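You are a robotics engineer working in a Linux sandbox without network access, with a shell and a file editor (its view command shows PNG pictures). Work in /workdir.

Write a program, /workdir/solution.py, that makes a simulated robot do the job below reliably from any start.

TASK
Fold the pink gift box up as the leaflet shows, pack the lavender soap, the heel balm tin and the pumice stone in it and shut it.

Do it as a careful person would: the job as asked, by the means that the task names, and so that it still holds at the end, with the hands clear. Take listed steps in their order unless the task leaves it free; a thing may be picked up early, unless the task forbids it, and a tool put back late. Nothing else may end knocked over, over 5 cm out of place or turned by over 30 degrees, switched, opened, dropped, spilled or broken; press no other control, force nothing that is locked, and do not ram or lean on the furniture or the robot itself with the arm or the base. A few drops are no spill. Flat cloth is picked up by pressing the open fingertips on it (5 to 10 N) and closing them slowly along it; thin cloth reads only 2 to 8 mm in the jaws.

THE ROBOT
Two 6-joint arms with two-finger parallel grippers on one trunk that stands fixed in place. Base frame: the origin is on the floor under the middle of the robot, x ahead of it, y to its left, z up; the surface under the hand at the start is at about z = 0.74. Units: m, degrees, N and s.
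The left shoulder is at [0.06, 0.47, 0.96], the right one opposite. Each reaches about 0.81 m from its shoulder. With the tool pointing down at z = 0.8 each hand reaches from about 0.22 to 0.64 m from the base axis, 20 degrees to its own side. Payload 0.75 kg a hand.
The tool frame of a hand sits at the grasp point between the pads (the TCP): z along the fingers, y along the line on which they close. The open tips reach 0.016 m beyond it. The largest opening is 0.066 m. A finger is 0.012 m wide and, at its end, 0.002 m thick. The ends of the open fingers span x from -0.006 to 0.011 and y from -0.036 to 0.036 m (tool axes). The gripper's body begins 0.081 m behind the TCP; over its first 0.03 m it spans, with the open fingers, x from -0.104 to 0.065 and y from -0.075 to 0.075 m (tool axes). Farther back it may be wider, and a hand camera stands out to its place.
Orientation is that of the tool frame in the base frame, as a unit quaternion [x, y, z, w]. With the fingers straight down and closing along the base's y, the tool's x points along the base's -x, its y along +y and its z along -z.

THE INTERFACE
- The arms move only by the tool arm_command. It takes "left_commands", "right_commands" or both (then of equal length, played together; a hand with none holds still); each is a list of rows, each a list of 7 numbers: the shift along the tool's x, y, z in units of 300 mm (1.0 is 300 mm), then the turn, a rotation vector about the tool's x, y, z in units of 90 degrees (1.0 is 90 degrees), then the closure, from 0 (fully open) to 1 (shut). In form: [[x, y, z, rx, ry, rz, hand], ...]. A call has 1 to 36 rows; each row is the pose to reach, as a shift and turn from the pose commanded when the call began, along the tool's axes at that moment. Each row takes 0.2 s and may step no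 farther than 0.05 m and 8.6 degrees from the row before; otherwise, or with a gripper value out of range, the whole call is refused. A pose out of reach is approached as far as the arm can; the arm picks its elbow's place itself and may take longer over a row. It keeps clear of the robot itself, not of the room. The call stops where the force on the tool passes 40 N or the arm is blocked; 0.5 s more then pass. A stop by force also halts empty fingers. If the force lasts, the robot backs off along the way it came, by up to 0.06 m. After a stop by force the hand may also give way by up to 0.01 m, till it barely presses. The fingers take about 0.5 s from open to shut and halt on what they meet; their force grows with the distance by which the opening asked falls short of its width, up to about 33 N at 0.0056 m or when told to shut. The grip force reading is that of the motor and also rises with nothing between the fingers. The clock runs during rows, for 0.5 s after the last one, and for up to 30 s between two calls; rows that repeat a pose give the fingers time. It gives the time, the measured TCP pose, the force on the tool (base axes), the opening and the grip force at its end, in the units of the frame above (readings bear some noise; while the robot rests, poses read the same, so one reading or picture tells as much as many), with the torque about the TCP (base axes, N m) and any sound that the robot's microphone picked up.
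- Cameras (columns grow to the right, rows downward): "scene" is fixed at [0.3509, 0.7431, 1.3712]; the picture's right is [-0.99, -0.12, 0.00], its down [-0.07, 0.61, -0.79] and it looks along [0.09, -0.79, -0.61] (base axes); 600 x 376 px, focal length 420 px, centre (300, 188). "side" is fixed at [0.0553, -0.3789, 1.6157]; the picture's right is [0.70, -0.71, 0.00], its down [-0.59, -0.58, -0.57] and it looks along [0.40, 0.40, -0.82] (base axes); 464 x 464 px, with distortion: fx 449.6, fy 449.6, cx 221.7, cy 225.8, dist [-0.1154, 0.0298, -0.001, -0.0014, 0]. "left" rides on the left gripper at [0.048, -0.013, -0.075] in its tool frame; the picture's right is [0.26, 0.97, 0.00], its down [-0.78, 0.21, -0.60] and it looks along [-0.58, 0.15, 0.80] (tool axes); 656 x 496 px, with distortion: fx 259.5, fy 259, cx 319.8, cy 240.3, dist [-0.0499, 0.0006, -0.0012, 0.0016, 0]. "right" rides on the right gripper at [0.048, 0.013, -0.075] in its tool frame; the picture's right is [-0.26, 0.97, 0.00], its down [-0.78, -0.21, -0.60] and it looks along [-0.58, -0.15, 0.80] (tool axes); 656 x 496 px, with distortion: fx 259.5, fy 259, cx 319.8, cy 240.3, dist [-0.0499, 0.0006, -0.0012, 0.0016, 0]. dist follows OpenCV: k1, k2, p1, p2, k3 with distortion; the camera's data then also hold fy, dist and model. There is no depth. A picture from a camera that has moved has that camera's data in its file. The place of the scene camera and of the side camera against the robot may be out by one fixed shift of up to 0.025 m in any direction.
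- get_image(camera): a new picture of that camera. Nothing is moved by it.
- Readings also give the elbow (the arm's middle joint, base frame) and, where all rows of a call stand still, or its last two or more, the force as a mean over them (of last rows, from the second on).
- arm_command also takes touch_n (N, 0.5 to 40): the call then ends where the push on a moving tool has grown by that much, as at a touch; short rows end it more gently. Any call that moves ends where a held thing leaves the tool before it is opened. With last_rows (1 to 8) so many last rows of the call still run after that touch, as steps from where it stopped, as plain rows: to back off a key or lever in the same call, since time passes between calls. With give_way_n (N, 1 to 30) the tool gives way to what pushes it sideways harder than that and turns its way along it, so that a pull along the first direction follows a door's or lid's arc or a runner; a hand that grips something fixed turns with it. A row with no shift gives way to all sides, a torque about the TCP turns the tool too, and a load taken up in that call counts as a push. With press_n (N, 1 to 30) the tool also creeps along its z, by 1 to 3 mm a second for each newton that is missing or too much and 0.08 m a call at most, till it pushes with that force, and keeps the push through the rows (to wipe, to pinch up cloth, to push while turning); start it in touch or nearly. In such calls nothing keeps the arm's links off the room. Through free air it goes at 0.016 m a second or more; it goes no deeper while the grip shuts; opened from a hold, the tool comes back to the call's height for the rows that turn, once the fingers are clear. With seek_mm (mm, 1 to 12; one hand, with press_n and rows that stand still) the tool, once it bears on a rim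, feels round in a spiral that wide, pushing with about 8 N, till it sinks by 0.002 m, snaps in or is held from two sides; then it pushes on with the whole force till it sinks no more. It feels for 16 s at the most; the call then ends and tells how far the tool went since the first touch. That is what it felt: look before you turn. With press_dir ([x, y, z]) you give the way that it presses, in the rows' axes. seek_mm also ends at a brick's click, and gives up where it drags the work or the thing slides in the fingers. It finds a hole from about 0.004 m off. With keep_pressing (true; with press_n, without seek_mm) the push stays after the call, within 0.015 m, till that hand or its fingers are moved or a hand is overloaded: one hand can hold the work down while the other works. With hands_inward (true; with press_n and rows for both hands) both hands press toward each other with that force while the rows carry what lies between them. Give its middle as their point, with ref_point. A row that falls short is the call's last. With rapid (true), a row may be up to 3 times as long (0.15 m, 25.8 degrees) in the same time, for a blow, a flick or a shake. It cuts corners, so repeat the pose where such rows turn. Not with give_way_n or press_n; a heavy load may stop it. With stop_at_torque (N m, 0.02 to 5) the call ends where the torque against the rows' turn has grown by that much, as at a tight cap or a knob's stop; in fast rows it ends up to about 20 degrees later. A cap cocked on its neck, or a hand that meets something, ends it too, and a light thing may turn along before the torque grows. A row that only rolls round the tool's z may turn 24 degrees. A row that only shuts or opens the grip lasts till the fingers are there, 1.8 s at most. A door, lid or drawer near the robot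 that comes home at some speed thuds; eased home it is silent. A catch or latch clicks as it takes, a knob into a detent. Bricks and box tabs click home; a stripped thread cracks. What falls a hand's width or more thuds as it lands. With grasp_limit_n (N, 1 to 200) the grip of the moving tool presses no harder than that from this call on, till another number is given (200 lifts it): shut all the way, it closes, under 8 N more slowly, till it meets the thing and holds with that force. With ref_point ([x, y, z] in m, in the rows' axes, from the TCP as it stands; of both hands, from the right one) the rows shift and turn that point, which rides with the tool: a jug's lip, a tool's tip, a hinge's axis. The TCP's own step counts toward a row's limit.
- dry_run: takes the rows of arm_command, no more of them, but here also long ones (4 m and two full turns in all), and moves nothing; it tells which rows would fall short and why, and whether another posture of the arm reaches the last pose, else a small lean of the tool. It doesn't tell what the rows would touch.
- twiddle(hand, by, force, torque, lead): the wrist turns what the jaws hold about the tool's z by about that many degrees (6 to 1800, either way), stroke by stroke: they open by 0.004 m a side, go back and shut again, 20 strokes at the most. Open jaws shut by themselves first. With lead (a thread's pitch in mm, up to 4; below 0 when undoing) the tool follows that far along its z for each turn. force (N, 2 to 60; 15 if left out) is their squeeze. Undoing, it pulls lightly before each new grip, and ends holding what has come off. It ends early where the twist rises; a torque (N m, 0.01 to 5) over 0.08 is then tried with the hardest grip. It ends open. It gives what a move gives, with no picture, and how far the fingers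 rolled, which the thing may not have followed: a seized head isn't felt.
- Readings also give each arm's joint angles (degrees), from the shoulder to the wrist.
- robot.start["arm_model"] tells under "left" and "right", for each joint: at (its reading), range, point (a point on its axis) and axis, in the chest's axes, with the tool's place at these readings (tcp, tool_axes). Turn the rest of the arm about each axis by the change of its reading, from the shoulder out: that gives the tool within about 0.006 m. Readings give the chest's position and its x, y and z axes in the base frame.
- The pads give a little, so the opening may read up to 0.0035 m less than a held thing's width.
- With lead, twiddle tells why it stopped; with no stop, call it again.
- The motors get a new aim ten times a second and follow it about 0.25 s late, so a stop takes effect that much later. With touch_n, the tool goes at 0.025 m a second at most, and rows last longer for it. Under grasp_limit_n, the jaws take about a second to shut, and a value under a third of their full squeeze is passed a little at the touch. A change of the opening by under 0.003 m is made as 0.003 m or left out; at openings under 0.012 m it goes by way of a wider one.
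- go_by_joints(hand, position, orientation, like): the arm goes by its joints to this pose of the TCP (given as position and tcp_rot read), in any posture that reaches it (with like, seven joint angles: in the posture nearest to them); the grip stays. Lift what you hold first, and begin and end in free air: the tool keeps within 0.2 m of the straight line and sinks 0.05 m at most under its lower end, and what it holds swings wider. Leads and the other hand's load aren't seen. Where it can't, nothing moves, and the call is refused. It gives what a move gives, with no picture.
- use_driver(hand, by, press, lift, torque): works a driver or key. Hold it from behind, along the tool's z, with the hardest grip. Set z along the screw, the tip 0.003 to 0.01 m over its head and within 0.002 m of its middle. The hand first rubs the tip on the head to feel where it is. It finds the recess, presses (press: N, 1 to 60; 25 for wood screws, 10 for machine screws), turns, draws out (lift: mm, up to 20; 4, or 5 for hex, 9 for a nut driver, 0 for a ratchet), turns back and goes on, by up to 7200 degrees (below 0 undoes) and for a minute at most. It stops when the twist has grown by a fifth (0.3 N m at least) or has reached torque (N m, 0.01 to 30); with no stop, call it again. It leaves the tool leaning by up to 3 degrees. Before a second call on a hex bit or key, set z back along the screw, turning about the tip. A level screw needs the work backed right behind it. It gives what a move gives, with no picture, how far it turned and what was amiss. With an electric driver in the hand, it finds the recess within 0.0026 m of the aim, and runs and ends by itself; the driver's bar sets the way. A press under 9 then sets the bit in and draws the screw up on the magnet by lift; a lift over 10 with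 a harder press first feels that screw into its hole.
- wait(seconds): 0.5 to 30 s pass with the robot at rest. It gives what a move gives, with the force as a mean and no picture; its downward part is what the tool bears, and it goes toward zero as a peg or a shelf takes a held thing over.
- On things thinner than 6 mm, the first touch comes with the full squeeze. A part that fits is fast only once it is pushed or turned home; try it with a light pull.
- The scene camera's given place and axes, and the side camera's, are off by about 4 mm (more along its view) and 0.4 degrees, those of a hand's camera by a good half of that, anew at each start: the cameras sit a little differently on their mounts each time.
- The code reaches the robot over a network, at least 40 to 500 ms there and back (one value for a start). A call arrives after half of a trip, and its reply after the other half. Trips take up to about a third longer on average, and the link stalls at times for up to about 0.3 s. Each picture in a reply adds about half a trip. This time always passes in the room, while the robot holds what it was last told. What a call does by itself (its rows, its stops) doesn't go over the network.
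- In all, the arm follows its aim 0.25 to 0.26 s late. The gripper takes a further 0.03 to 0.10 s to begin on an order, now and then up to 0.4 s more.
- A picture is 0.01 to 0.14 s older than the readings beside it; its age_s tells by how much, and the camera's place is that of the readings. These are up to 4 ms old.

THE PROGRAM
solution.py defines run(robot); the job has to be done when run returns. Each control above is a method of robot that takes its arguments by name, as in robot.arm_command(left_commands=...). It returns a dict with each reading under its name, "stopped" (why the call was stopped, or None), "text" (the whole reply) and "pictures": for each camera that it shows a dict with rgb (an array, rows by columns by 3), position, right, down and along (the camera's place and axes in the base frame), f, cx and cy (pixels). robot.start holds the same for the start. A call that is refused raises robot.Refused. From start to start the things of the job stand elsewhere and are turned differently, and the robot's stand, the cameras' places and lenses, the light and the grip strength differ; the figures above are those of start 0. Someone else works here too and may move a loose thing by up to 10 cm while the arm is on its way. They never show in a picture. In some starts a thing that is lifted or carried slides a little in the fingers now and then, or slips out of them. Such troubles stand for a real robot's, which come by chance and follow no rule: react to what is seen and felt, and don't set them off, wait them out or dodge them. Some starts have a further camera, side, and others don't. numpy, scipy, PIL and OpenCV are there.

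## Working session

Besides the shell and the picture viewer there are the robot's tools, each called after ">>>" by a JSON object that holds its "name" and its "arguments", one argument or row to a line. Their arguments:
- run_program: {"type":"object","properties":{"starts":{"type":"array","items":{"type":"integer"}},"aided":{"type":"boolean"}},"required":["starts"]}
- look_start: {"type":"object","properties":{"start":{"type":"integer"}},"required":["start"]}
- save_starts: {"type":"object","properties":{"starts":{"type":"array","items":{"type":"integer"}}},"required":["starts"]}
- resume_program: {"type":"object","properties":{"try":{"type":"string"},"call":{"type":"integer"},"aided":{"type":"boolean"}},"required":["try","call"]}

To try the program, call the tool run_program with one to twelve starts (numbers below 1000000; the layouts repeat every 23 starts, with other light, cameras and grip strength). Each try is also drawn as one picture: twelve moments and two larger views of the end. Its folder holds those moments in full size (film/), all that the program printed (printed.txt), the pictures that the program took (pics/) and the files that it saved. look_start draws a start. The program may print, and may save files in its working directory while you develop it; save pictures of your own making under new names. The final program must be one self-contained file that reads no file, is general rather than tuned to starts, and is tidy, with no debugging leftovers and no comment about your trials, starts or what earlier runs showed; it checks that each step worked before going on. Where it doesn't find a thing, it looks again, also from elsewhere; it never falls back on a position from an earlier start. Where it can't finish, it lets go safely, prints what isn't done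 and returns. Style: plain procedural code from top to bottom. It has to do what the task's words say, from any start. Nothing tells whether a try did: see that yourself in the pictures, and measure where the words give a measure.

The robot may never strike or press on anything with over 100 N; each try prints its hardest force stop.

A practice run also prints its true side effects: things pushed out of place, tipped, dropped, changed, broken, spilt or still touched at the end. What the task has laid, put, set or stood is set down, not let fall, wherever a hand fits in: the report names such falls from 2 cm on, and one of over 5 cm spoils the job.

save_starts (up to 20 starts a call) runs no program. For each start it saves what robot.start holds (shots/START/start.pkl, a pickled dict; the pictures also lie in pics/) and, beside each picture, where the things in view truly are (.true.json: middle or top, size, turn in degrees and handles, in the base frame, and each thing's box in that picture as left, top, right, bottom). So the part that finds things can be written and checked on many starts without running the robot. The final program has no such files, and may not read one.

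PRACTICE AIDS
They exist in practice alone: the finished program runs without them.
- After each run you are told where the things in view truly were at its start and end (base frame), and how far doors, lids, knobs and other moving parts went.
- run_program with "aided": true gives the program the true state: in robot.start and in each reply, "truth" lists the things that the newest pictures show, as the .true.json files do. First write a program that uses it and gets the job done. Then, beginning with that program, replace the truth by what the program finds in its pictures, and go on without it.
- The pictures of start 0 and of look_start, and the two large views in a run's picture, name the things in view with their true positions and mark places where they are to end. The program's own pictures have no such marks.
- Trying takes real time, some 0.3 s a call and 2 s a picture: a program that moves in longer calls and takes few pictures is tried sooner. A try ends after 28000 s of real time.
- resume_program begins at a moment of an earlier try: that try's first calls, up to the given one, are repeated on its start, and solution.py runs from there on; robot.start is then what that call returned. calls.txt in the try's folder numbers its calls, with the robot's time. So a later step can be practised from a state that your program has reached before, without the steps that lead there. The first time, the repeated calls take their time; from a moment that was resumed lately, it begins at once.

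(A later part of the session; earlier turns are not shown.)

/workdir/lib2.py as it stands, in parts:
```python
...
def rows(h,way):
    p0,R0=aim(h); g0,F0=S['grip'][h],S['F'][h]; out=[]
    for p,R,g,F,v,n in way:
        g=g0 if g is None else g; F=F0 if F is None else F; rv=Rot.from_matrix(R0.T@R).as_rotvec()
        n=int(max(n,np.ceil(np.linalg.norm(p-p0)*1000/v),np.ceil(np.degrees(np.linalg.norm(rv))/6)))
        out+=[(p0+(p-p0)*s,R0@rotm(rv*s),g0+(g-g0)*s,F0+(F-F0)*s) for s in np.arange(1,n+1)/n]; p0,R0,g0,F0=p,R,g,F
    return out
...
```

```bash
cd /workdir && cat ops.py && cat solution.py && cat model.py && cat off.py
```

```text
from lib2 import *
def lean(tilt,toward,cam):
    "tool leaning by tilt toward an azimuth, with its camera side toward the azimuth cam (box frame, degrees)"
    a,c=np.radians([toward,cam]); R=frame(-UP,np.cross(-UP,[np.cos(c),np.sin(c),0]))
    return rotm(np.radians(tilt)*np.array([-np.sin(a),np.cos(a),0]))@R
def low(R,y=0):
    "the lower corner of a fingertip"
    return np.array([5.5-4.5*np.clip(R[2,0]*10,-1,1),y,16])
def ang(n): return S['T'][n]['now']
def hold(spots,F=8,z=3):
    for h,(x,y,R) in spots.items(): swing(h,W((x,y,120),R,low(R),g=0))
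    play({h:[W((x,y,z+10),R,low(R),v=15)] for h,(x,y,R) in spots.items()})
    settle(*spots,tol=0.002,n=1)
    play({h:[W((x,y,z),R,low(R),v=4),stay_(W((x,y,z),R,low(R)),F=(0,0,-F),n=2)] for h,(x,y,R) in spots.items()})
    for h,(x,y,R) in spots.items(): log('hold',h,tipB(h,low(R)),force(h),angles())
def stay_(w,F,n=1): return (w[0],w[1],w[2],S['box'][0]@np.array(F,float),25,n)
def unhold(*hands):
    play({h:[stay(h,F=Z3),Wb(aim(h)[0]+UP*0.11,aim(h)[1],v=20)] for h in hands})
def setbox(x,y,yaw): S['box']=(rotm(UP*np.radians(yaw)),np.array([x,y,0.74]))
def boxpose():
    R,t=S['box']; return np.array([t[0],t[1],np.degrees(np.arctan2(R[1,0],R[0,0]))])
def relook():
    if not S.get('fake'): rebox()
def drag(hands,goal):
    start=boxpose(); R0={h:aim(h)[1] for h in hands}; P={h:inB(aim(h)[0]+R0[h]@low(R0[h])/1000) for h in hands}; F0={h:S['F'][h] for h in hands}; ways={h:[] for h in hands}
    n=int(max(2,np.linalg.norm(goal[:2]-start[:2])/0.012,abs(goal[2]-start[2])/3))
    for s in np.arange(1,n+1)/n:
        old={h:B(P[h]) for h in hands}; setbox(*(start+(np.array(goal)-start)*s))
        for h in hands:
            d=B(P[h])-old[h]; d/=np.linalg.norm(d)+1e-4
            ways[h].append(Wb(B(P[h])-R0[h]@low(R0[h])/1000,R0[h],F=F0[h]-0.4*F0[h][2]*d,v=40))
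    for h in hands: ways[h].append(Wb(*ways[h][-1][:2],F=F0[h],n=2))
    play(ways); log('dragged',goal,angles(),[(P[h],tipB(h,low(R0[h]))) for h in hands]); relook()
def liftR(u,al,be,s):
    a=np.radians(al); z=-np.sin(a)*u-np.cos(a)*UP; y=s*(np.cos(a)*u-np.sin(a)*UP)
    return frame(np.cos(np.radians(be))*z-np.sin(np.radians(be))*np.cross(UP,u),y)
def park(h,cam=None):
    sg=1 if h=='left' else -1; p,R=aim(h); q=S['aim'][h].copy(); q1=ik(h,np.array([0.36,sg*0.27,0.9]),lean(15,sg*120,sg*120),[1,0.5,1.4,0,1.0,0])[0]; q1[5]=q[5] if cam is None else cam
    go(h,*[Wb(*fk(h,q+(q1-q)*s)[:2],v=40) for s in np.linspace(0,1,9)[1:]])
def swing(h,w,j6=None):
    "to a waypoint by the joints, so that the wrist turns the way that it can"
    q=S['aim'][h]; sg=1 if h=='left' else -1; d=w[0][:2]-[0.06,sg*0.47]; best=None
    for j in (0,-2,2):
        q1,e=ik(h,w[0],w[1],[-sg*np.arctan2(d[1],d[0]),0.6,1.3,0,1.0,j])
        if e<5e-4 and q1[4]>0: best=q1; break
    if best is None: raise RuntimeError(f'no posture {h} {w[0]}')
    n=int(np.ceil(np.degrees(np.abs(best-q).max())/5))+1
    go(h,*[Wb(*fk(h,q+(best-q)*s)[:2],g=w[2],F=Z3,v=40) for s in np.linspace(0,1,n+1)[1:]])
def relax(h,up=0.0):
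    "aim at where the hand is, with the joints' friction unloaded"
    S['aim'][h]=qread(h)+S['off'][h]; J=fk(h,S['aim'][h])[2]; d=np.linalg.solve(J,[0,0,1,0,0,0.])
    S['lag'][h]=up*DEAD*np.tanh(d/0.5); S['F'][h]=Z3
def tangent(h,u):
    t=S['box'][0].T@fk(h,S['aim'][h])[2][:3,0]; t/=np.linalg.norm(t); return t*np.sign(t@u)

def fake(): return S.get('fake')
def opening(h): return S['grip'][h] if fake() else S['last'][h+'_gripper_width']*1000
def pry(h,O,u,L,R,s,N,name,top=42):
    pt=low(R,33*s)
    def tip(): d=tipB(h,pt)-O; return np.array([d@u-L,d@np.cross(UP,u),d[2]+1.5])
    go(h,W(O+(L+4)*u+40*UP,R,pt,g=66,F=Z3),W(O+(L+3.5)*u+6*UP,R,pt,v=10)); settle(h)
    go(h,W(O+(L+3.5)*u-2*UP,R,pt,v=3,F=(0,0,-1))); m=f'{name} touch {tip()}'
    relax(h,0.5); go(h,stay(h),stay(h,F=tangent(h,-u)*4.5,n=3)); S['aim'][h]=qread(h)+S['off'][h]; m+=f' push {tip()}'
    P=tipB(h,pt); way=[stay(h,F=-N*u-2*UP,n=3)]
    for th in np.arange(4,top+1,4):
        a=np.radians(th); e,n=u*np.cos(a)+UP*np.sin(a),UP*np.cos(a)-u*np.sin(a); way.append(W(P+L*(e-u),R,pt,F=-N*e+n*min(4,th/3)*N/12))
    go(h,*way,(*way[-1][:5],6)); m+=f' | {tip()} {force(h)} {0 if fake() else ang(name):.0f}'
    go(h,stay(h,F=Z3,n=2),W(O+(L+14)*u+25*UP,R,pt,v=8)); log(m,'' if fake() else angles(name))
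def fold(h,name,along,L,top,al,be,s,N=12,wait=8,Fc=3,holder=None):
    _,o,u,_=PANELS[name]; u=np.array([*u,0.]); O=np.array([*o,1.5])+along*np.abs(np.cross(UP,u)); R=liftR(u,al,be,s); pt=low(R,33*s); r=L-11
    slope=np.radians(al+5); down=-np.sin(slope)*u-np.cos(slope)*UP
    def arc(th,F,v=8):
        a=np.radians(th); e=np.cos(a)*u+np.sin(a)*UP; n=np.cos(a)*UP-np.sin(a)*u; g=np.interp(th,[60,110],[66,26])
        P=O+r*e-1.5*n if th>85-al else O+L*e-1.5*n+11*down
        return W(P,R,low(R,g/2*s),g=g,F=F[0]*e+F[1]*n,v=v)
    def where():
        d=tipB(h,low(R,opening(h)/2*s))-O; return np.array([np.hypot(d@u,d[2]),(np.degrees(np.arctan2(d[2],d@u)+1.5/np.hypot(d@u,d[2]))+90)%360-90])
    swing(h,W(O+(L+4)*u+100*UP,R,pt,g=66)); pry(h,O,u,L,R,s,N,name)
    go(h,W(O+(L+10)*u+2*UP,R,pt,v=8),W(O+(L-3)*u+1*UP,R,pt,v=5),*[arc(t,(-6*np.interp(t,[30,70],[1,0]),Fc),v=6) for t in range(20,71,10)],*[arc(t,(0,Fc)) for t in np.linspace(80,top,8)]); log('  over',where(),angles(name),force(h))
    extra=0
    for _ in range(3):
        e=top-where()[1]
        if e<2: break
        extra+=min(e,8); go(h,arc(top+extra,(0,Fc))); log('  more',where(),angles(name),force(h))
    call('wait',seconds=wait); log('  held',where(),angles(name))
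    go(h,*[arc(t,(0,0),v=10) for t in np.linspace(top-10,70,6)],W(O+r*0.5*u+90*UP,R,pt)); log('  set',angles(name))
    S.setdefault('ang',{})[name]=90
def ear(h,sx,sy,R,top=162,wait=6):
    name=('left' if sx<0 else 'right')+(' front ear' if sy<0 else ' back ear'); s=np.sign(-sx*R[0,1])
    def w(a,b,g,z=33,v=8): return W((sx*(91.5-a),sy*(73.3+b),z),R,(5.5,s*g/2,16),g=g,v=v)
    end=1.5+42*np.sin(np.radians(top))
    swing(h,w(-18,45,14,110)); go(h,w(-18,45,14,60,25),w(-18,45,14),w(0,47,18),w(14,46,28),w(30,31,44),w(40,10,52),w(42,-1,50),w(38,-13,41),w(29,-25,30),w(end,-32,end+0.5,v=4))
    go(h,stay(h,n=2)); m=f'{name} {tipB(h,(5.5,s*opening(h)/2,16))} w={opening(h):.1f} '+('' if fake() else f'{ang(name):.0f}')
    call('wait',seconds=wait); m+='' if fake() else f' {ang(name):.0f}'
    go(h,w(29,-25,36),w(40,-8,50),w(42,16,52),w(42,16,52,90,20)); log(m,angles(name,name.split()[0]+' side')); S['ang'][name]=90
import sys; sys.path.insert(0,'/workdir')
from ops import *
def run(robot):
    if fake():
        startup(robot); S['ang']={}; setbox(0.452,0.06,0); hold({'left':(50,4,lean(17,95,-130))})
    else: restore(robot,'/workdir/runs/016_start6/A.pkl')
    go('left',stay('left',F=(0,0,-17),n=3))
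    fold('right','left side',-15,48,152,18,20,1); relook(); park('right'); save('B')
    go('left',stay('left',F=(0,0,-6),n=3)); drag(['left'],np.array([0.368,0.08,0])); unhold('left'); park('left'); relook()
    hold({'right':(-35,-15,lean(22,-113,99))},F=17); relook(); save('C')
    fold('left','right side',12,48,152,18,28,-1); relook(); save('D')
    park('left'); unhold('right'); hold({'right':(0,-50,lean(22,-100,99))},F=10); relook()
    for sx in (1,-1): ear('left',sx,1,lean(15,90,90)); relook()
    park('left'); unhold('right'); park('right'); hold({'left':(0,55,lean(28,100,-100))},F=12); relook(); save('E')
    for sx in (1,-1): ear('right',sx,-1,lean(20,-90,-90)); relook()
    save('F'); park('right'); pic('scene')
if __name__=='__main__':
    import off; off.offline(run,int(sys.argv[1]))
import numpy as np
from kin import rotm
def _m(poly,s): return [(s*x,y) for x,y in poly][::s]
# name: (parent, hinge point, outward direction, outline)
PANELS={'base':(None,(0,0),(0,1),[(-91.5,-76.5),(91.5,-76.5),(91.5,76.5),(-91.5,76.5)]),
 'front wall':('base',(0,-76.5),(0,-1),[(-91.5,-124.7),(91.5,-124.7),(91.5,-76.5),(-91.5,-76.5)]),
 'wall top':('front wall',(0,-124.7),(0,-1),[(-87,-131.4),(87,-131.4),(87,-124.7),(-87,-124.7)]),
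 'inner wall':('wall top',(0,-131.4),(0,-1),[(-86.5,-177.5),(86.5,-177.5),(87,-131.4),(-87,-131.4)]),
 'back wall':('base',(0,76.5),(0,1),[(-91.5,76.5),(91.5,76.5),(91.5,124.5),(-91.5,124.5)]),
 'lid':('back wall',(0,124.5),(0,1),[(-87,124.5),(87,124.5),(87,267.4),(-87,267.4)]),
 'lid flap':('lid',(0,267.4),(0,1),[(-81.3,267.4),(81.3,267.4),(71,307.7),(-71,307.7)])}
for s,n in ((-1,'left'),(1,'right')):
    PANELS[n+' side']=('base',(s*91.5,0),(s,0),_m([(91.5,-73.3),(139.6,-73.3),(139.6,73.3),(91.5,73.3)],s))
    PANELS[n+' front ear']=(n+' side',(s*117,-73.3),(0,-1),_m([(95,-132.3),(127,-132.3),(138,-111.3),(139.5,-73.3),(95,-73.3)],s))
    PANELS[n+' back ear']=(n+' side',(s*117,73.3),(0,1),_m([(95,73.3),(139.5,73.3),(138,108.7),(127,127.7),(95,127.7)],s))
    PANELS[n+' lid wing']=('lid',(s*87,200),(s,0),_m([(87,129),(100,135.7),(115,150.7),(127,175.7),(127,245.7),(87,260.7)],s))
def panel_poses(ang):
    out={}
    for n,(par,o,u,_) in PANELS.items():
        if par is None: out[n]=(np.eye(3),np.zeros(3)); continue
        R0,t0=out[par]; o=np.array([*o,1.5]); r=rotm(np.cross([*u,0],[0,0,1.])*np.radians(ang.get(n,0)))
        out[n]=(R0@r,R0@(o-r@o)+t0)
    return out
"offline stand-in for the robot, with clearance checks"
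import lib2, pickle, sys
from lib2 import *
from scipy.spatial import cKDTree
def boxpts(x0,x1,y0,y1,z0,z1,s=9):
    g=np.meshgrid(*[np.linspace(a,b,int(np.ceil((b-a)/s))+1) for a,b in ((x0,x1),(y0,y1),(z0,z1))]); P=np.stack([a.ravel() for a in g],1)
    return P[(np.isclose(P,[x0,y0,z0])|np.isclose(P,[x1,y1,z1])).any(1)]
BODY=np.vstack([boxpts(-25,25,-78,78,-97,-73),boxpts(-40,20,-28,28,-215,-97),boxpts(-118,-40,-25,25,-137,-95)])
def handpts(h,g):
    s=-1 if h=='left' else 1; F=[]
    for z in np.arange(16,-73,-6.):
        t=min(1,(16-z)/61); a=boxpts(1-29*t,10+18*t,g/2+5*t,g/2+2+27*t,z,z); F+=[a,a*[1,-1,1]]
    return np.vstack([BODY,boxpts(20,65,s*13-13,s*13+13,-92,-72)]),np.vstack(F)
def world(h,q,g):
    p,R,_,P=fk(h,q); b,f=handpts(h,g); arm=np.linspace(P[2],P[4],20)
    return b/1000@R.T+p,f/1000@R.T+p,arm
def cardpts(ang):
    out=[]
    for n,(R,t) in panel_poses(ang).items():
        o=np.array(PANELS[n][3]); c=o.mean(0); e=np.vstack([np.linspace(a,b,int(np.linalg.norm(b-a)/5)+2) for a,b in zip(o,np.roll(o,-1,0))])
        P=np.vstack([c+(e-c)*s for s in (1,0.75,0.5,0.25)]); out.append(np.c_[P,P[:,0]*0+1.5]@R.T+t)
    return np.vstack(out)/1000@S['box'][0].T+S['box'][1]
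def metrics(Q,ang=None):
    Wd={h:world(h,*Q[h]) for h in Q}; m={}
    for h,(b,f,arm) in Wd.items():
        q=Q[h][0]; P=fk(h,q)[3]; k=h[0]
        m[k+'.reach']=(0.606-np.linalg.norm(P[4]-P[1]))*1000; m[k+'.j5']=abs(np.degrees(q[4])); m[k+'.j46']=175-np.degrees(np.abs(q[[3,5]]).max())
        m[k+'.table']=(b[:,2].min()-0.74)*1000; m[k+'.platf']=np.linalg.norm(np.maximum(np.vstack([b,f])[:,[0,2]]-[0.18,0.833],0),axis=1).min()*1000
        m[k+'.leaflet']=(0.63-np.vstack([b,f])[:,0].max())*1000
        if ang is not None: m[k+'.card']=cKDTree(cardpts(ang)).query(b)[0].min()*1000
    if len(Wd)==2:
        a,b=[np.vstack(Wd[h][:2]) for h in HANDS]; m['hands']=cKDTree(a).query(b)[0].min()*1000
    return m
LIM={'reach':15,'j5':18,'j46':10,'table':25,'platf':25,'leaflet':25,'card':12,'hands':25}
def hook(qs):
    n=len(next(iter(qs.values()))); worst={}
    for i in sorted(set(list(range(0,n,2))+[n-1])):
        m=metrics({h:qs[h][i] if h in qs else (S['aim'][h],S['grip'][h]) for h in HANDS},S.get('ang'))
        for k,v in m.items():
            if k=='hands' or k[0] in [h[0] for h in qs]: worst[k]=min(worst.get(k,1e9),v)
    bad={k:round(v) for k,v in worst.items() if v<LIM[k.split('.')[-1]]}
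    if bad:
        f=sys._getframe(2); st=[]
        while f and len(st)<3:
            if 'lib2' not in f.f_code.co_filename: st.append(f'{f.f_code.co_name}:{f.f_lineno}')
            f=f.f_back
        print('  tight',st,bad)
class Fake:
    def __init__(s,i):
        s.start=pickle.load(open(f'/workdir/shots/{i}/start.pkl','rb')); s.start['truth']=list(truth(i).values()); s.rep=dict(s.start,stopped=None,text='',truth=[]); s.nrows=0
    def put(s,h,q):
        p,R=fk(h,q)[:2]; j=np.zeros(7); j[J6]=np.degrees(q); s.rep.update({h+'_position':p,h+'_tcp_rot':Rot.from_matrix(R).as_quat(),h+'_joint angles':j}); return dict(s.rep)
    def go_by_joints(s,hand,position,orientation,**k): return s.put(hand,ik(hand,np.array(position),Rot.from_quat(orientation).as_matrix(),joints(s.rep,hand))[0])
    def arm_command(s,**k):
        for h in HANDS:
            if h+'_commands' in k:
                r=np.vstack([np.zeros(7),k[h+'_commands']]); s.put(h,S['aim'][h]-S['off'][h]); n=len(r)-1
                if np.linalg.norm(np.diff(r[:,:3],axis=0),axis=1).max()>0.05/0.3: print('step too long')
                rr=Rot.from_rotvec(r[:,3:6]*np.pi/2)
                if np.degrees((rr[:-1].inv()*rr[1:]).magnitude().max())>8.6: print('turn too long')
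        s.nrows+=n; return dict(s.rep)
    def wait(s,**k): return dict(s.rep)
    def get_image(s,camera): return dict(stopped=None,text='',pictures={camera:None})
def offline(run,i):
    HOOK[:]=[hook]; S['fake']=True; f=Fake(i); run(f); print('calls',S['n'],'rows',f.nrows)
```

View /workdir/start0/pics/000_scene.png

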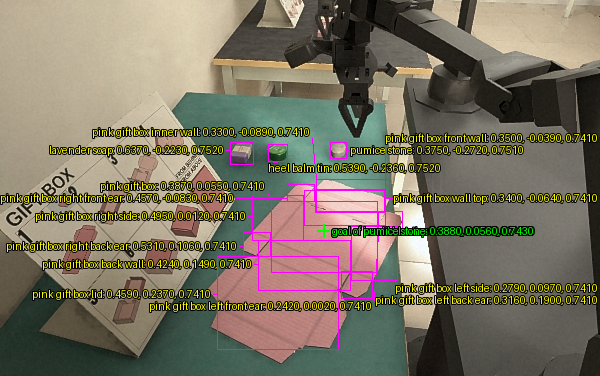

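```bash
cd /workdir && cat kin.py vis0.py tmpl.py L mont.py; ls runs; cat shots/6/pics/*scene*.true.json | head -c 3000
```

```text
import numpy as np
from scipy.spatial.transform import Rotation as Rot
J6=[0,1,3,4,5,6]
ARM={}
def load_arms(start):
    for h in ('left','right'):
        m=start['arm_model'][h]; chest=np.array(start['chest position'])
        ax=np.array(m['axis'])[J6]; u,_,v=np.linalg.svd(np.array(m['tool_axes']).T)
        ARM[h]=dict(at=np.radians(m['at'])[J6],point=np.array(m['point'])[J6]+chest,axis=ax/np.linalg.norm(ax,axis=1)[:,None],tcp=np.array(m['tcp'])+chest,rot=u@v,lim=np.radians(m['range'])[J6])
def rotm(v):
    a=np.sqrt(v[0]**2+v[1]**2+v[2]**2)
    if a<1e-12: return np.eye(3)
    x,y,z=v/a; K=np.array([[0,-z,y],[z,0,-x],[-y,x,0]])
    return np.eye(3)+np.sin(a)*K+(1-np.cos(a))*K@K
def fk(h,q):
    a=ARM[h]; R=np.eye(3); t=np.zeros(3); P=[];A=[]
    for i in range(6):
        P.append(R@a['point'][i]+t); A.append(R@a['axis'][i])
        r=rotm(a['axis'][i]*(q[i]-a['at'][i])); t=t+R@(a['point'][i]-r@a['point'][i]); R=R@r
    p=R@a['tcp']+t; A=np.array(A); P=np.array(P)
    return p,R@a['rot'],np.vstack([np.cross(A,p-P).T,A.T]),P
def ik(h,p,R,q):
    q=np.array(q,float); lim=ARM[h]['lim']
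    for _ in range(60):
        p1,R1,J,_=fk(h,q); e=np.r_[p-p1,0.2*Rot.from_matrix(R@R1.T).as_rotvec()]
        if np.linalg.norm(e)<2e-5: break
        J[3:]*=0.2; d=np.linalg.solve(J.T@J+1e-5*np.eye(6),J.T@e)
        q=np.clip(q+d*min(1,0.3/np.abs(d).max()),lim[:,0],lim[:,1])
    return q,np.linalg.norm(e)
def joints(rep,h): return np.radians(rep[h+'_joint angles'])[J6]
def frame(z,y):
    z=np.array(z,float); z/=np.linalg.norm(z); y=np.array(y,float); y-=z*(y@z); y/=np.linalg.norm(y)
    return np.column_stack([np.cross(y,z),y,z])
def pose(rep,h): return np.array(rep[h+'_position']), Rot.from_quat(rep[h+'_tcp_rot']).as_matrix()
import numpy as np, cv2, json, glob, pickle
def Kd(c):
    K=np.array([[c['f'],0,c['cx']],[0,c.get('fy',c['f']),c['cy']],[0,0,1.]])
    return K,np.array(c.get('dist',np.zeros(5)),float)
def camR(c):
    R=np.column_stack([c['right'],c['down'],c['along']]); u,_,v=np.linalg.svd(R); return u@v
def project(c,P,R=None,t=None):
    R=camR(c) if R is None else R; t=np.array(c['position']) if t is None else t
    q=(np.asarray(P)-t)@R
    x,y=q[...,0]/q[...,2],q[...,1]/q[...,2]
    K,(k1,k2,p1,p2,k3)=Kd(c); r2=np.minimum(x*x+y*y,4)
    g=1+k1*r2+k2*r2**2+k3*r2**3
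    return np.stack([K[0,0]*(x*g+2*p1*x*y+p2*(r2+2*x*x))+K[0,2],K[1,1]*(y*g+p1*(r2+2*y*y)+2*p2*x*y)+K[1,2]],-1)
def truth(i):
    T={}
    for f in glob.glob(f'/workdir/shots/{i}/pics/*.true.json'):
        for t in json.load(open(f))['things']: T[t['name']]=t
    return T
def boxpose(T):
    b=T['pink gift box']; a=np.radians(b['yaw'])
    if 'pink gift box lid' in T and 'pink gift box inner wall' in T:
        d=np.array(T['pink gift box lid']['pivot'][:2])-np.array(T['pink gift box inner wall']['pivot'][:2]); a=np.arctan2(d[1],d[0])-np.pi/2
    return np.array([[np.cos(a),-np.sin(a),0],[np.sin(a),np.cos(a),0],[0,0,1]]),np.array([*b['centre'][:2],0.74])
def loadpic(f):
    c=json.load(open(f[:-4]+'.json')); c['rgb']=cv2.imread(f)[:,:,::-1].copy(); return c
def rect(c,R,t,s=2,z=0.003):
    xs=np.arange(-170*s,170*s)/s/1000; ys=np.arange(340*s,-210*s,-1)/s/1000
    X,Y=np.meshgrid(xs,ys); P=np.stack([X,Y,X*0+z],-1)@R.T+t
    uv=project(c,P).astype(np.float32)
    return cv2.remap(c['rgb'],uv[...,0],uv[...,1],cv2.INTER_CUBIC)
from vis0 import *
from scipy.spatial.transform import Rotation as Rot
from scipy.optimize import least_squares
from scipy.ndimage import map_coordinates, gaussian_filter
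half=np.array([(0,307),(71,307),(81.3,267.4),(87,267.4),(87,260),(127,245),(127,175),(115,150),(100,135),(88,129),(95,127),(127,127),(138,108),(139.5,73),(139.5,-73),(138,-112),(127,-133),(95,-133),(87.5,-133),(86,-178),(68,-178),(68,-181),(34,-181),(34,-178),(0,-178)])/1000
out=np.vstack([half,half[::-1]*[-1,1]])
def samples(poly,step=0.006):
    P=[];N=[]
    for a,b in zip(poly[:-1],poly[1:]):
        L=np.linalg.norm(b-a)
        if L<0.015: continue
        t=(b-a)/L
        for s in np.arange(0.004,L-0.003,step): P.append(a+t*s); N.append([-t[1],t[0]])
    return np.array(P),np.array(N)
P2,N2=samples(out)
cre=[((-91.5,-65),(-91.5,65)),((91.5,-65),(91.5,65)),((-80,76.5),(80,76.5)),((-80,124.5),(80,124.5)),((-75,267.4),(75,267.4)),((-87,140),(-87,250)),((87,140),(87,250)),((-25,-76.6),(25,-76.6)),((-80,-128),(80,-128))]
CP,CN=map(np.vstack,zip(*[samples(np.array(c)/1000) for c in cre]))
def fit(c,Rb,tb,crease=False):
    R=Rb.T@camR(c); t=Rb.T@(np.array(c['position'])-tb); R0,t0=R.copy(),t.copy()
    im=gaussian_filter(c['rgb'].astype(float),(0.7,0.7,0))
    ch=(im[...,0]-im[...,1])/(im[...,0]+im[...,1]+20); red=im[...,0]
    N=np.c_[N2,0*N2[:,0]]
    for w in (30,20,12,6,4,3,3):
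        P=np.c_[P2,np.where(((t[:2]-P2)*N2).sum(1)>0,0.0015,0.003)]
        uv=project(c,P,R,t); T=project(c,P+np.cross(N,[0,0,1])*1e-3,R,t)-uv; n=np.c_[-T[:,1],T[:,0]]; n/=np.linalg.norm(n,axis=1)[:,None]
        n*=np.sign(((project(c,P+N*1e-3,R,t)-uv)*n).sum(1))[:,None]
        s=np.arange(-w-3,w+3.01,0.5); q=uv[:,None]+s[None,:,None]*n[:,None]
        g=lambda I: map_coordinates(I,[q[...,1],q[...,0]],order=1,cval=np.nan)
        C,Rr=g(ch),g(red)
        sc=(Rr[:,4:-8]-Rr[:,8:-4])*(C[:,12:]<-0.08)*(C[:,:-12]>-0.02)*(Rr[:,:-12]>70); sc=np.nan_to_num(sc)
        k=sc.argmax(1); ok=(sc.max(1)>15)&(k>0)&(k<sc.shape[1]-1)&(((P-t)@R)[:,2]>0.05); kk=np.clip(k,1,sc.shape[1]-2); i=np.arange(len(k))
        gr=Rr[:,4:-8]-Rr[:,8:-4]
        a,b,d=gr[i,kk-1],gr[i,kk],gr[i,kk+1]; off=s[6:-6][kk]+0.5*np.clip(np.nan_to_num(0.5*(a-d)/(a-2*b+d-1e-9)),-1,1)
        m=uv+off[:,None]*n
        PP,mm,nn=P[ok],m[ok],n[ok]
        if len(PP)<30: return None
        def res(x):
            r=((project(c,PP,R@Rot.from_rotvec(x[:3]).as_matrix(),t+x[3:])-mm)*nn).sum(1)
            return np.r_[r,(t+x[3:]-t0)/0.03]
        r=least_squares(res,np.zeros(6),loss='cauchy',f_scale=w/5,x_scale=[1,1,1,.3,.3,.3])
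        R=R@Rot.from_rotvec(r.x[:3]).as_matrix(); t=t+r.x[3:]
    return R,t,R0,t0,(np.abs(r.fun)<1).sum(),np.median(np.abs(r.fun))
if __name__=='__main__':
    acc=0;wt=0
    for i in range(40):
        s=pickle.load(open(f'shots/{i}/start.pkl','rb')); Rb,tb=boxpose(truth(i)); c=s['pictures']['left']
        f=fit(c,Rb,tb)
        if f is None: continue
        R,t,R0,t0,n,md=f
        Rt=Rot.from_quat(s['left_tcp_rot']).as_matrix(); tcp=np.array(s['left_position'])
        rel=camR(c).T@(tcp-np.array(c['position']))
        e=Rb@(t+R@rel)+tb-tcp
        print(i,n,round(md,2),'rot',np.round(np.degrees(Rot.from_matrix(Rb@R@camR(c).T).as_rotvec()),1),'cam',np.round(Rb@(t-t0)*1000,1),'tcp',np.round(e*1000,1))
        if n>110 and md<0.5:
            c2=dict(c,position=t,right=R[:,0],down=R[:,1],along=R[:,2]); im=rect(c2,np.eye(3),np.zeros(3),s=3).astype(float)
            w=((im[...,1]>60)&((im[...,0]>110)|(im[...,1]>1.25*im[...,0]))).astype(np.uint8); w=cv2.morphologyEx(w,cv2.MORPH_CLOSE,np.ones((15,15),np.uint8))[...,None]
            acc=acc+im*w; wt=wt+w
    a=(acc/np.maximum(wt,1)); cv2.imwrite('v/tmpl.png',a[:,:,::-1])
    a=np.clip((a-60)*1.6,0,255).astype(np.uint8)[:,:,::-1].copy()
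    cv2.polylines(a,[np.int32(np.c_[(out[:,0]*1000+170)*3,(340-out[:,1]*1000)*3]*16)],True,(255,0,0),1,cv2.LINE_AA,4)
    for p,q in cre: cv2.line(a,(int((p[0]+170)*3),int((340-p[1])*3)),(int((p[0]*.8+q[0]*.2+170)*3),int((340-p[1]*.8-q[1]*.2)*3)),(255,0,0),1)
    cv2.imwrite('v/a.png',a)
#!/bin/bash
for d in $(ls -dt /workdir/runs/* | head -${1:-1} | tac); do echo $d; grep -v calib $d/log.txt | sed 's/  */ /g; s/\[ /[/g; s/ \]/]/g; s/array//g' | cut -c1-${2:-260}; done
import cv2,glob,numpy as np,sys
def mont(fs,cols=3,w=656,out='/workdir/v/a.png',crop=None):
    ims=[]
    for f in fs:
        im=cv2.imread(f) if isinstance(f,str) else f
        if crop: im=im[crop[1]:crop[3],crop[0]:crop[2]]
        h=int(w*0.756) if crop is None else int(w*im.shape[0]/im.shape[1])
        s=min(w/im.shape[1],h/im.shape[0]); r=cv2.resize(im,None,fx=s,fy=s,interpolation=cv2.INTER_AREA if s<1 else cv2.INTER_CUBIC)
        c=np.zeros((h,w,3),np.uint8); c[:r.shape[0],:r.shape[1]]=r[:h,:w]
        if isinstance(f,str): cv2.putText(c,f.split('/')[-1][:-4],(4,14),0,0.5,(0,255,255),1)
        ims.append(c)
    while len(ims)%cols: ims.append(ims[0]*0)
    cv2.imwrite(out,np.vstack([np.hstack(ims[i:i+cols]) for i in range(0,len(ims),cols)]))
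if __name__=='__main__':
    mont(sys.argv[3:],int(sys.argv[1]),int(sys.argv[2]))
003_start0
004_start0
005_start6
006_start6
007_start14
008_start14
009_start14
010_start14
011_start6
012_start6
013_start6
014_start6
015_start6
016_start0
016_start14
016_start6
017_start6
018_start6
019_start6
{"time_s": 0.0, "things": [{"name": "pink gift box", "centre": [0.462, -0.007, 0.741], "size": [0.183, 0.153, 0.003], "yaw": 1.0, "tilt": 0, "foot_top_z": [0.74, 0.743], "box": [246, 137, 332, 210]}, {"name": "lavender soap", "centre": [0.606, -0.235, 0.752], "size": [0.072, 0.046, 0.025], "yaw": -60.0, "tilt": 0, "foot_top_z": [0.74, 0.765], "box": [377, 165, 405, 185]}, {"name": "pink gift box inside", "top": [0.462, -0.005, 0.743], "size": [0.156, 0.116], "yaw": 1.0}, {"name": "heel balm tin", "centre": [0.452, -0.24, 0.752], "size": [0.052, 0.049, 0.024], "yaw": -107.0, "tilt": 0, "foot_top_z": [0.74, 0.764], "box": [351, 206, 373, 229]}, {"name": "pumice stone", "centre": [0.298, -0.241, 0.751], "size": [0.062, 0.041, 0.022], "yaw": -73.0, "tilt": 0, "foot_top_z": [0.74, 0.762], "box": [314, 256, 341, 276]}, {"name": "pink gift box left side", "centre": [0.346, -0.008, 0.741], "moves": "turns", "axis": [-0.01, 1.0, 0.0], "pivot": [0.37, -0.008, 0.741], "now": 0.0, "shut_open": [90.0, 0.0], "box": [234, 181, 291, 223]}, {"name": "pink gift box left back ear", "centre": [0.345, 0.092, 0.741], "handles": [[0.354, 0.113, 0.741]], "moves": "turns", "axis": [1.0, 0.01, 0.0], "pivot": [0.344, 0.065, 0.741], "now": 0.0, "shut_open": [90.0, 0.0], "box": [222, 172, 245, 193]}, {"name": "pink gift box back wall", "centre": [0.46, 0.094, 0.741], "moves": "turns", "axis": [1.0, 0.01, 0.0], "pivot": [0.461, 0.07, 0.741], "now": -0.0, "shut_open": [90.0, 0.0], "box": [232, 130, 287, 181]},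 {"name": "pink gift box left front ear", "centre": [0.347, -0.11, 0.741], "handles": [[0.357, -0.133, 0.741]], "moves": "turns", "axis": [-1.0, -0.01, 0.0], "pivot": [0.346, -0.081, 0.741], "now": -0.0, "shut_open": [90.0, 0.0], "box": [280, 210, 309, 233]}, {"name": "pink gift box left lid wing", "centre": [0.354, 0.191, 0.741], "handles": [[0.34, 0.202, 0.741]], "moves": "turns", "axis": [-0.01, 1.0, 0.0], "pivot": [0.372, 0.189, 0.741], "now": 0.0, "shut_open": [90.0, 0.0], "box": [191, 148, 231, 173]}, {"name": "pink gift box lid", "centre": [0.459, 0.19, 0.741], "moves": "turns", "axis": [1.0, 0.01, 0.0], "pivot": [0.46, 0.118, 0.741], "now": 0.0, "shut_open": [90.0, 0.0], "box": [195, 110, 272, 171]}, {"name": "pink gift box front wall", "centre": [0.463, -0.107, 0.741], "moves": "turns", "axis": [-1.0, -0.01, 0.0], "pivot": [0.462, -0.083, 0.741], "now": -0.0, "shut_open": [90.0, 0.0], "box": [292, 163, 347, 221]}, {"name": "pink gift box wall top", "centre": [0.463, -0.135, 0.741], "moves": "turns", "axis": [-1.0, -0.01, 0.0], "pivot": [0.463, -0.131, 0.741], "now": -0.0, "shut_open": [90.0, 0.0], "box": [308, 172, 348, 220]}, {"name": "pink gift box right side", "centre": [0.577, -0.005, 0.741], "moves": "turns", "axis": [0.01, -1.0, 0.0], "pivot": [0.553, -0.006, 0.741], "now": 0.0, "shut_open": [90.0, 0.0], "box": [288, 128, 340, 162]}, {"name": "pink gift box inner wall", "centre": [0.463, -0.162, 0.741], "handles": [[0.464, -0.177, 0.741]], "moves": "turns",
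```

```bash
cd /workdir && python3 - <<'E'
s=open('off.py').read()
s=s.replace("print('step too long')","print('step too long',[f'{f.name}:{f.lineno}' for f in __import__('traceback').extract_stack()[-6:-1]],np.linalg.norm(np.diff(r[:,:3],axis=0),axis=1).argmax(),n)")
open('off.py','w').write(s)
E
python3 solution.py 6
```

```text
  tight ['fold:79', 'run:8', 'offline:65'] {'hands': 21}
step too long ['offline:65', 'run:12', 'unhold:18', 'play:73', 'call:18'] 0 7
  tight ['ear:92', 'run:13', 'offline:65'] {'l.platf': 21}
  tight ['ear:92', 'run:15', 'offline:65'] {'r.platf': 17}
calls 81 rows 755
```

```bash
cd /workdir && sed -i 's|n=int(max(n,np.ceil(np.linalg.norm(p-p0)\*1000/v),|n=int(max(n,np.ceil(np.linalg.norm(F-F0)/7),np.ceil(np.linalg.norm(p-p0)*1000/v),|' lib2.py && python3 solution.py 6
```

```text
  tight ['fold:79', 'run:8', 'offline:65'] {'hands': 21}
  tight ['ear:92', 'run:13', 'offline:65'] {'l.platf': 21}
  tight ['ear:92', 'run:15', 'offline:65'] {'r.platf': 17}
calls 81 rows 759
```

>>> {"name": "resume_program", "arguments": {
  "try": "016_start6",
  "call": 28,
  "aided": true
}}

```text
start 6: the program ran to its end; ended at 275 s after 72 calls; force stops 1, the hardest at 40 N; side effects: gift box is still touched; picture: runs/020_start6/film.png
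truly, at the start (base frame, m): pink gift box middle [0.462, -0.007, 0.741], turned 1.0 degrees; lavender soap middle [0.606, -0.235, 0.752], turned -60.0 degrees; pink gift box inside top [0.462, -0.005, 0.743], turned 1.0 degrees; heel balm tin middle [0.452, -0.24, 0.752], turned -107.0 degrees; pumice stone middle [0.298, -0.241, 0.751], turned -73.0 degrees; pink gift box left side middle [0.346, -0.008, 0.741], turned to 0.0 degrees (shut 90.0, open 0.0); pink gift box left back ear middle [0.345, 0.092, 0.741], turned to 0.0 degrees (shut 90.0, open 0.0); pink gift box back wall middle [0.46, 0.094, 0.741], turned to -0.0 degrees (shut 90.0, open 0.0); pink gift box left front ear middle [0.347, -0.11, 0.741], turned to -0.0 degrees (shut 90.0, open 0.0); pink gift box left lid wing middle [0.354, 0.191, 0.741], turned to 0.0 degrees (shut 90.0, open 0.0); pink gift box lid middle [0.459, 0.19, 0.741], turned to 0.0 degrees (shut 90.0, open 0.0); pink gift box front wall middle [0.463, -0.107, 0.741], turned to -0.0 degrees (shut 90.0, open 0.0); pink gift box wall top middle [0.463, -0.135, 0.741], turned to -0.0 degrees (shut 90.0, open 0.0); pink gift box right side middle [0.577, -0.005, 0.741], turned to 0.0 degrees (shut 90.0, open 0.0); pink gift box inner wall middle [0.463, -0.162, 0.741], turned to 0.0 degrees (shut 90.0, open 0.0); pink gift box right back ear middle [0.576, 0.095, 0.741], turned to 0.0 degrees (shut 90.0, open 0.0)
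truly, at the end (base frame, m): pink gift box middle [0.372, 0.08, 0.741], turned 3.0 degrees; lavender soap middle [0.606, -0.235, 0.752], turned -60.0 degrees; pink gift box inside top [0.372, 0.082, 0.743], turned 3.0 degrees; heel balm tin middle [0.452, -0.24, 0.752], turned -107.0 degrees; pumice stone middle [0.298, -0.241, 0.751], turned -73.0 degrees; pink gift box back wall middle [0.367, 0.181, 0.741], turned to 0.0 degrees (shut 90.0, open 0.0); pink gift box right back ear middle [0.482, 0.186, 0.742], turned to 0.0 degrees (shut 90.0, open 0.0); pink gift box left back ear middle [0.252, 0.174, 0.743], turned to 0.0 degrees (shut 90.0, open 0.0); pink gift box right side middle [0.488, 0.086, 0.742], turned to 0.0 degrees (shut 90.0, open 0.0); pink gift box lid middle [0.362, 0.276, 0.741], turned to -0.0 degrees (shut 90.0, open 0.0); pink gift box left side middle [0.257, 0.074, 0.743], turned to 4.5 degrees (shut 90.0, open 0.0); pink gift box front wall middle [0.378, -0.021, 0.742], turned to 0.0 degrees (shut 90.0, open 0.0); pink gift box right lid wing middle [0.467, 0.285, 0.742], turned to 0.0 degrees (shut 90.0, open 0.0); pink gift box left lid wing middle [0.256, 0.273, 0.742], turned to 0.0 degrees (shut 90.0, open 0.0); pink gift box wall top middle [0.379, -0.048, 0.742], turned to 0.1 degrees (shut 90.0, open 0.0); pink gift box right front ear middle [0.493, -0.016, 0.742], turned to 0.0 degrees (shut 90.0, open 0.0)
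truly, parts that move: pink gift box left side turns from 90 (shut) to 0 (open) degrees: 0 at the start, 0 to 18.9 on the way, 4.5 at the end; pink gift box left back ear turns from 90 (shut) to 0 (open) degrees: 0 at the start, 0 to 0 on the way, 0 at the end; pink gift box back wall turns from 90 (shut) to 0 (open) degrees: -0 at the start, -0 to -0 on the way, 0 at the end; pink gift box left front ear turns from 90 (shut) to 0 (open) degrees: -0 at the start, -0 to -0 on the way, 0 at the end; pink gift box left lid wing turns from 90 (shut) to 0 (open) degrees: 0 at the start, 0 to 0 on the way, 0 at the end; pink gift box lid turns from 90 (shut) to 0 (open) degrees: 0 at the start, 0 to 0 on the way, -0 at the end; pink gift box front wall turns from 90 (shut) to 0 (open) degrees: -0 at the start, -0 to 0.1 on the way, 0 at the end; pink gift box wall top turns from 90 (shut) to 0 (open) degrees: -0 at the start, -0 to 0.1 on the way, 0.1 at the end
```

```bash
cd /workdir && ./L 1 330
```

```text
/workdir/runs/020_start6
left side touch [2.8 1.6 1.3] push [-3.3 5.5 1.2] | [-12.5 14.1 16.9] [-11.3 -0.1 -6.3] 19 left side=4 box=[0.466, 0.046, 0.741],4.0,t0
 over [35.2 164.] left side=4 box=[0.467, 0.046, 0.741],4.0,t0 [-5.4 -6.7 1.7]
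 held [35.2 164.3] left side=4 box=[0.467, 0.046, 0.741],4.0,t0
 set left side=4 box=[0.466, 0.046, 0.741],4.0,t0
saved B at call 42
dragged [0.4 0.1 0.] box=[0.377, 0.075, 0.741],2.0,t0 [(([44.3, 3.8, 3.]), ([47.8, 7.4, 3.6]))]
hold right [-36.7 -14.3 4.5] [-3.2 -6.1 31.7] box=[0.377, 0.078, 0.741],2.0,t0
saved C at call 50
STOP 58 stopped in row 10 (right hand): the force on the tool passed its limit at 40 N (the readings are from after the stop); the commanded pose is now the measured one
right side touch [3.3 1.5 1.] push [-0.3 -2.9 1.7] | [-4.5 1.4 12.9] [-8.5 5.2 2.9] 0 right side=0 box=[0.372, 0.08, 0.742],3.0,t0
 over [38.4 148.4] right side=0 box=[0.372, 0.08, 0.742],3.0,t0 [6.1 -3.2 -1.3]
 more [38.8 150.9] right side=0 box=[0.372, 0.08, 0.742],3.0,t0 [-1.6 1.3 0.2]
 held [39.1 151.1] right side=0 box=[0.372, 0.08, 0.742],3.0,t0
 set right side=0 box=[0.372, 0.08, 0.742],3.0,t0
saved D at call 63
hold right [4.5 -43.8 24.5] [1.6 0.5 1.7] box=[0.372, 0.08, 0.742],3.0,t0
right back ear [82.6 36.8 43.1] w=15.4 0 0 right back ear=0 right side=0 box=[0.372, 0.08, 0.742],3.0,t0
left back ear [-69.9 34.9 40.7] w=15.4 0 0 left back ear=0 left side=4 box=[0.372, 0.08, 0.742],3.0,t0
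hold left [2.8 53. 4.3] [-0.8 1.6 14.7] box=[0.372, 0.08, 0.741],3.0,t0
saved E at call 87
right front ear [89.7 -24.8 86.] w=15.1 0 0 right front ear=0 right side=0 box=[0.372, 0.08, 0.741],3.0,t0
left front ear [-66.2 -24.7 80.2] w=15.4 0 0 left front ear=0 left side=4 box=[0.372, 0.08, 0.741],3.0,t0
saved F at call 98
```

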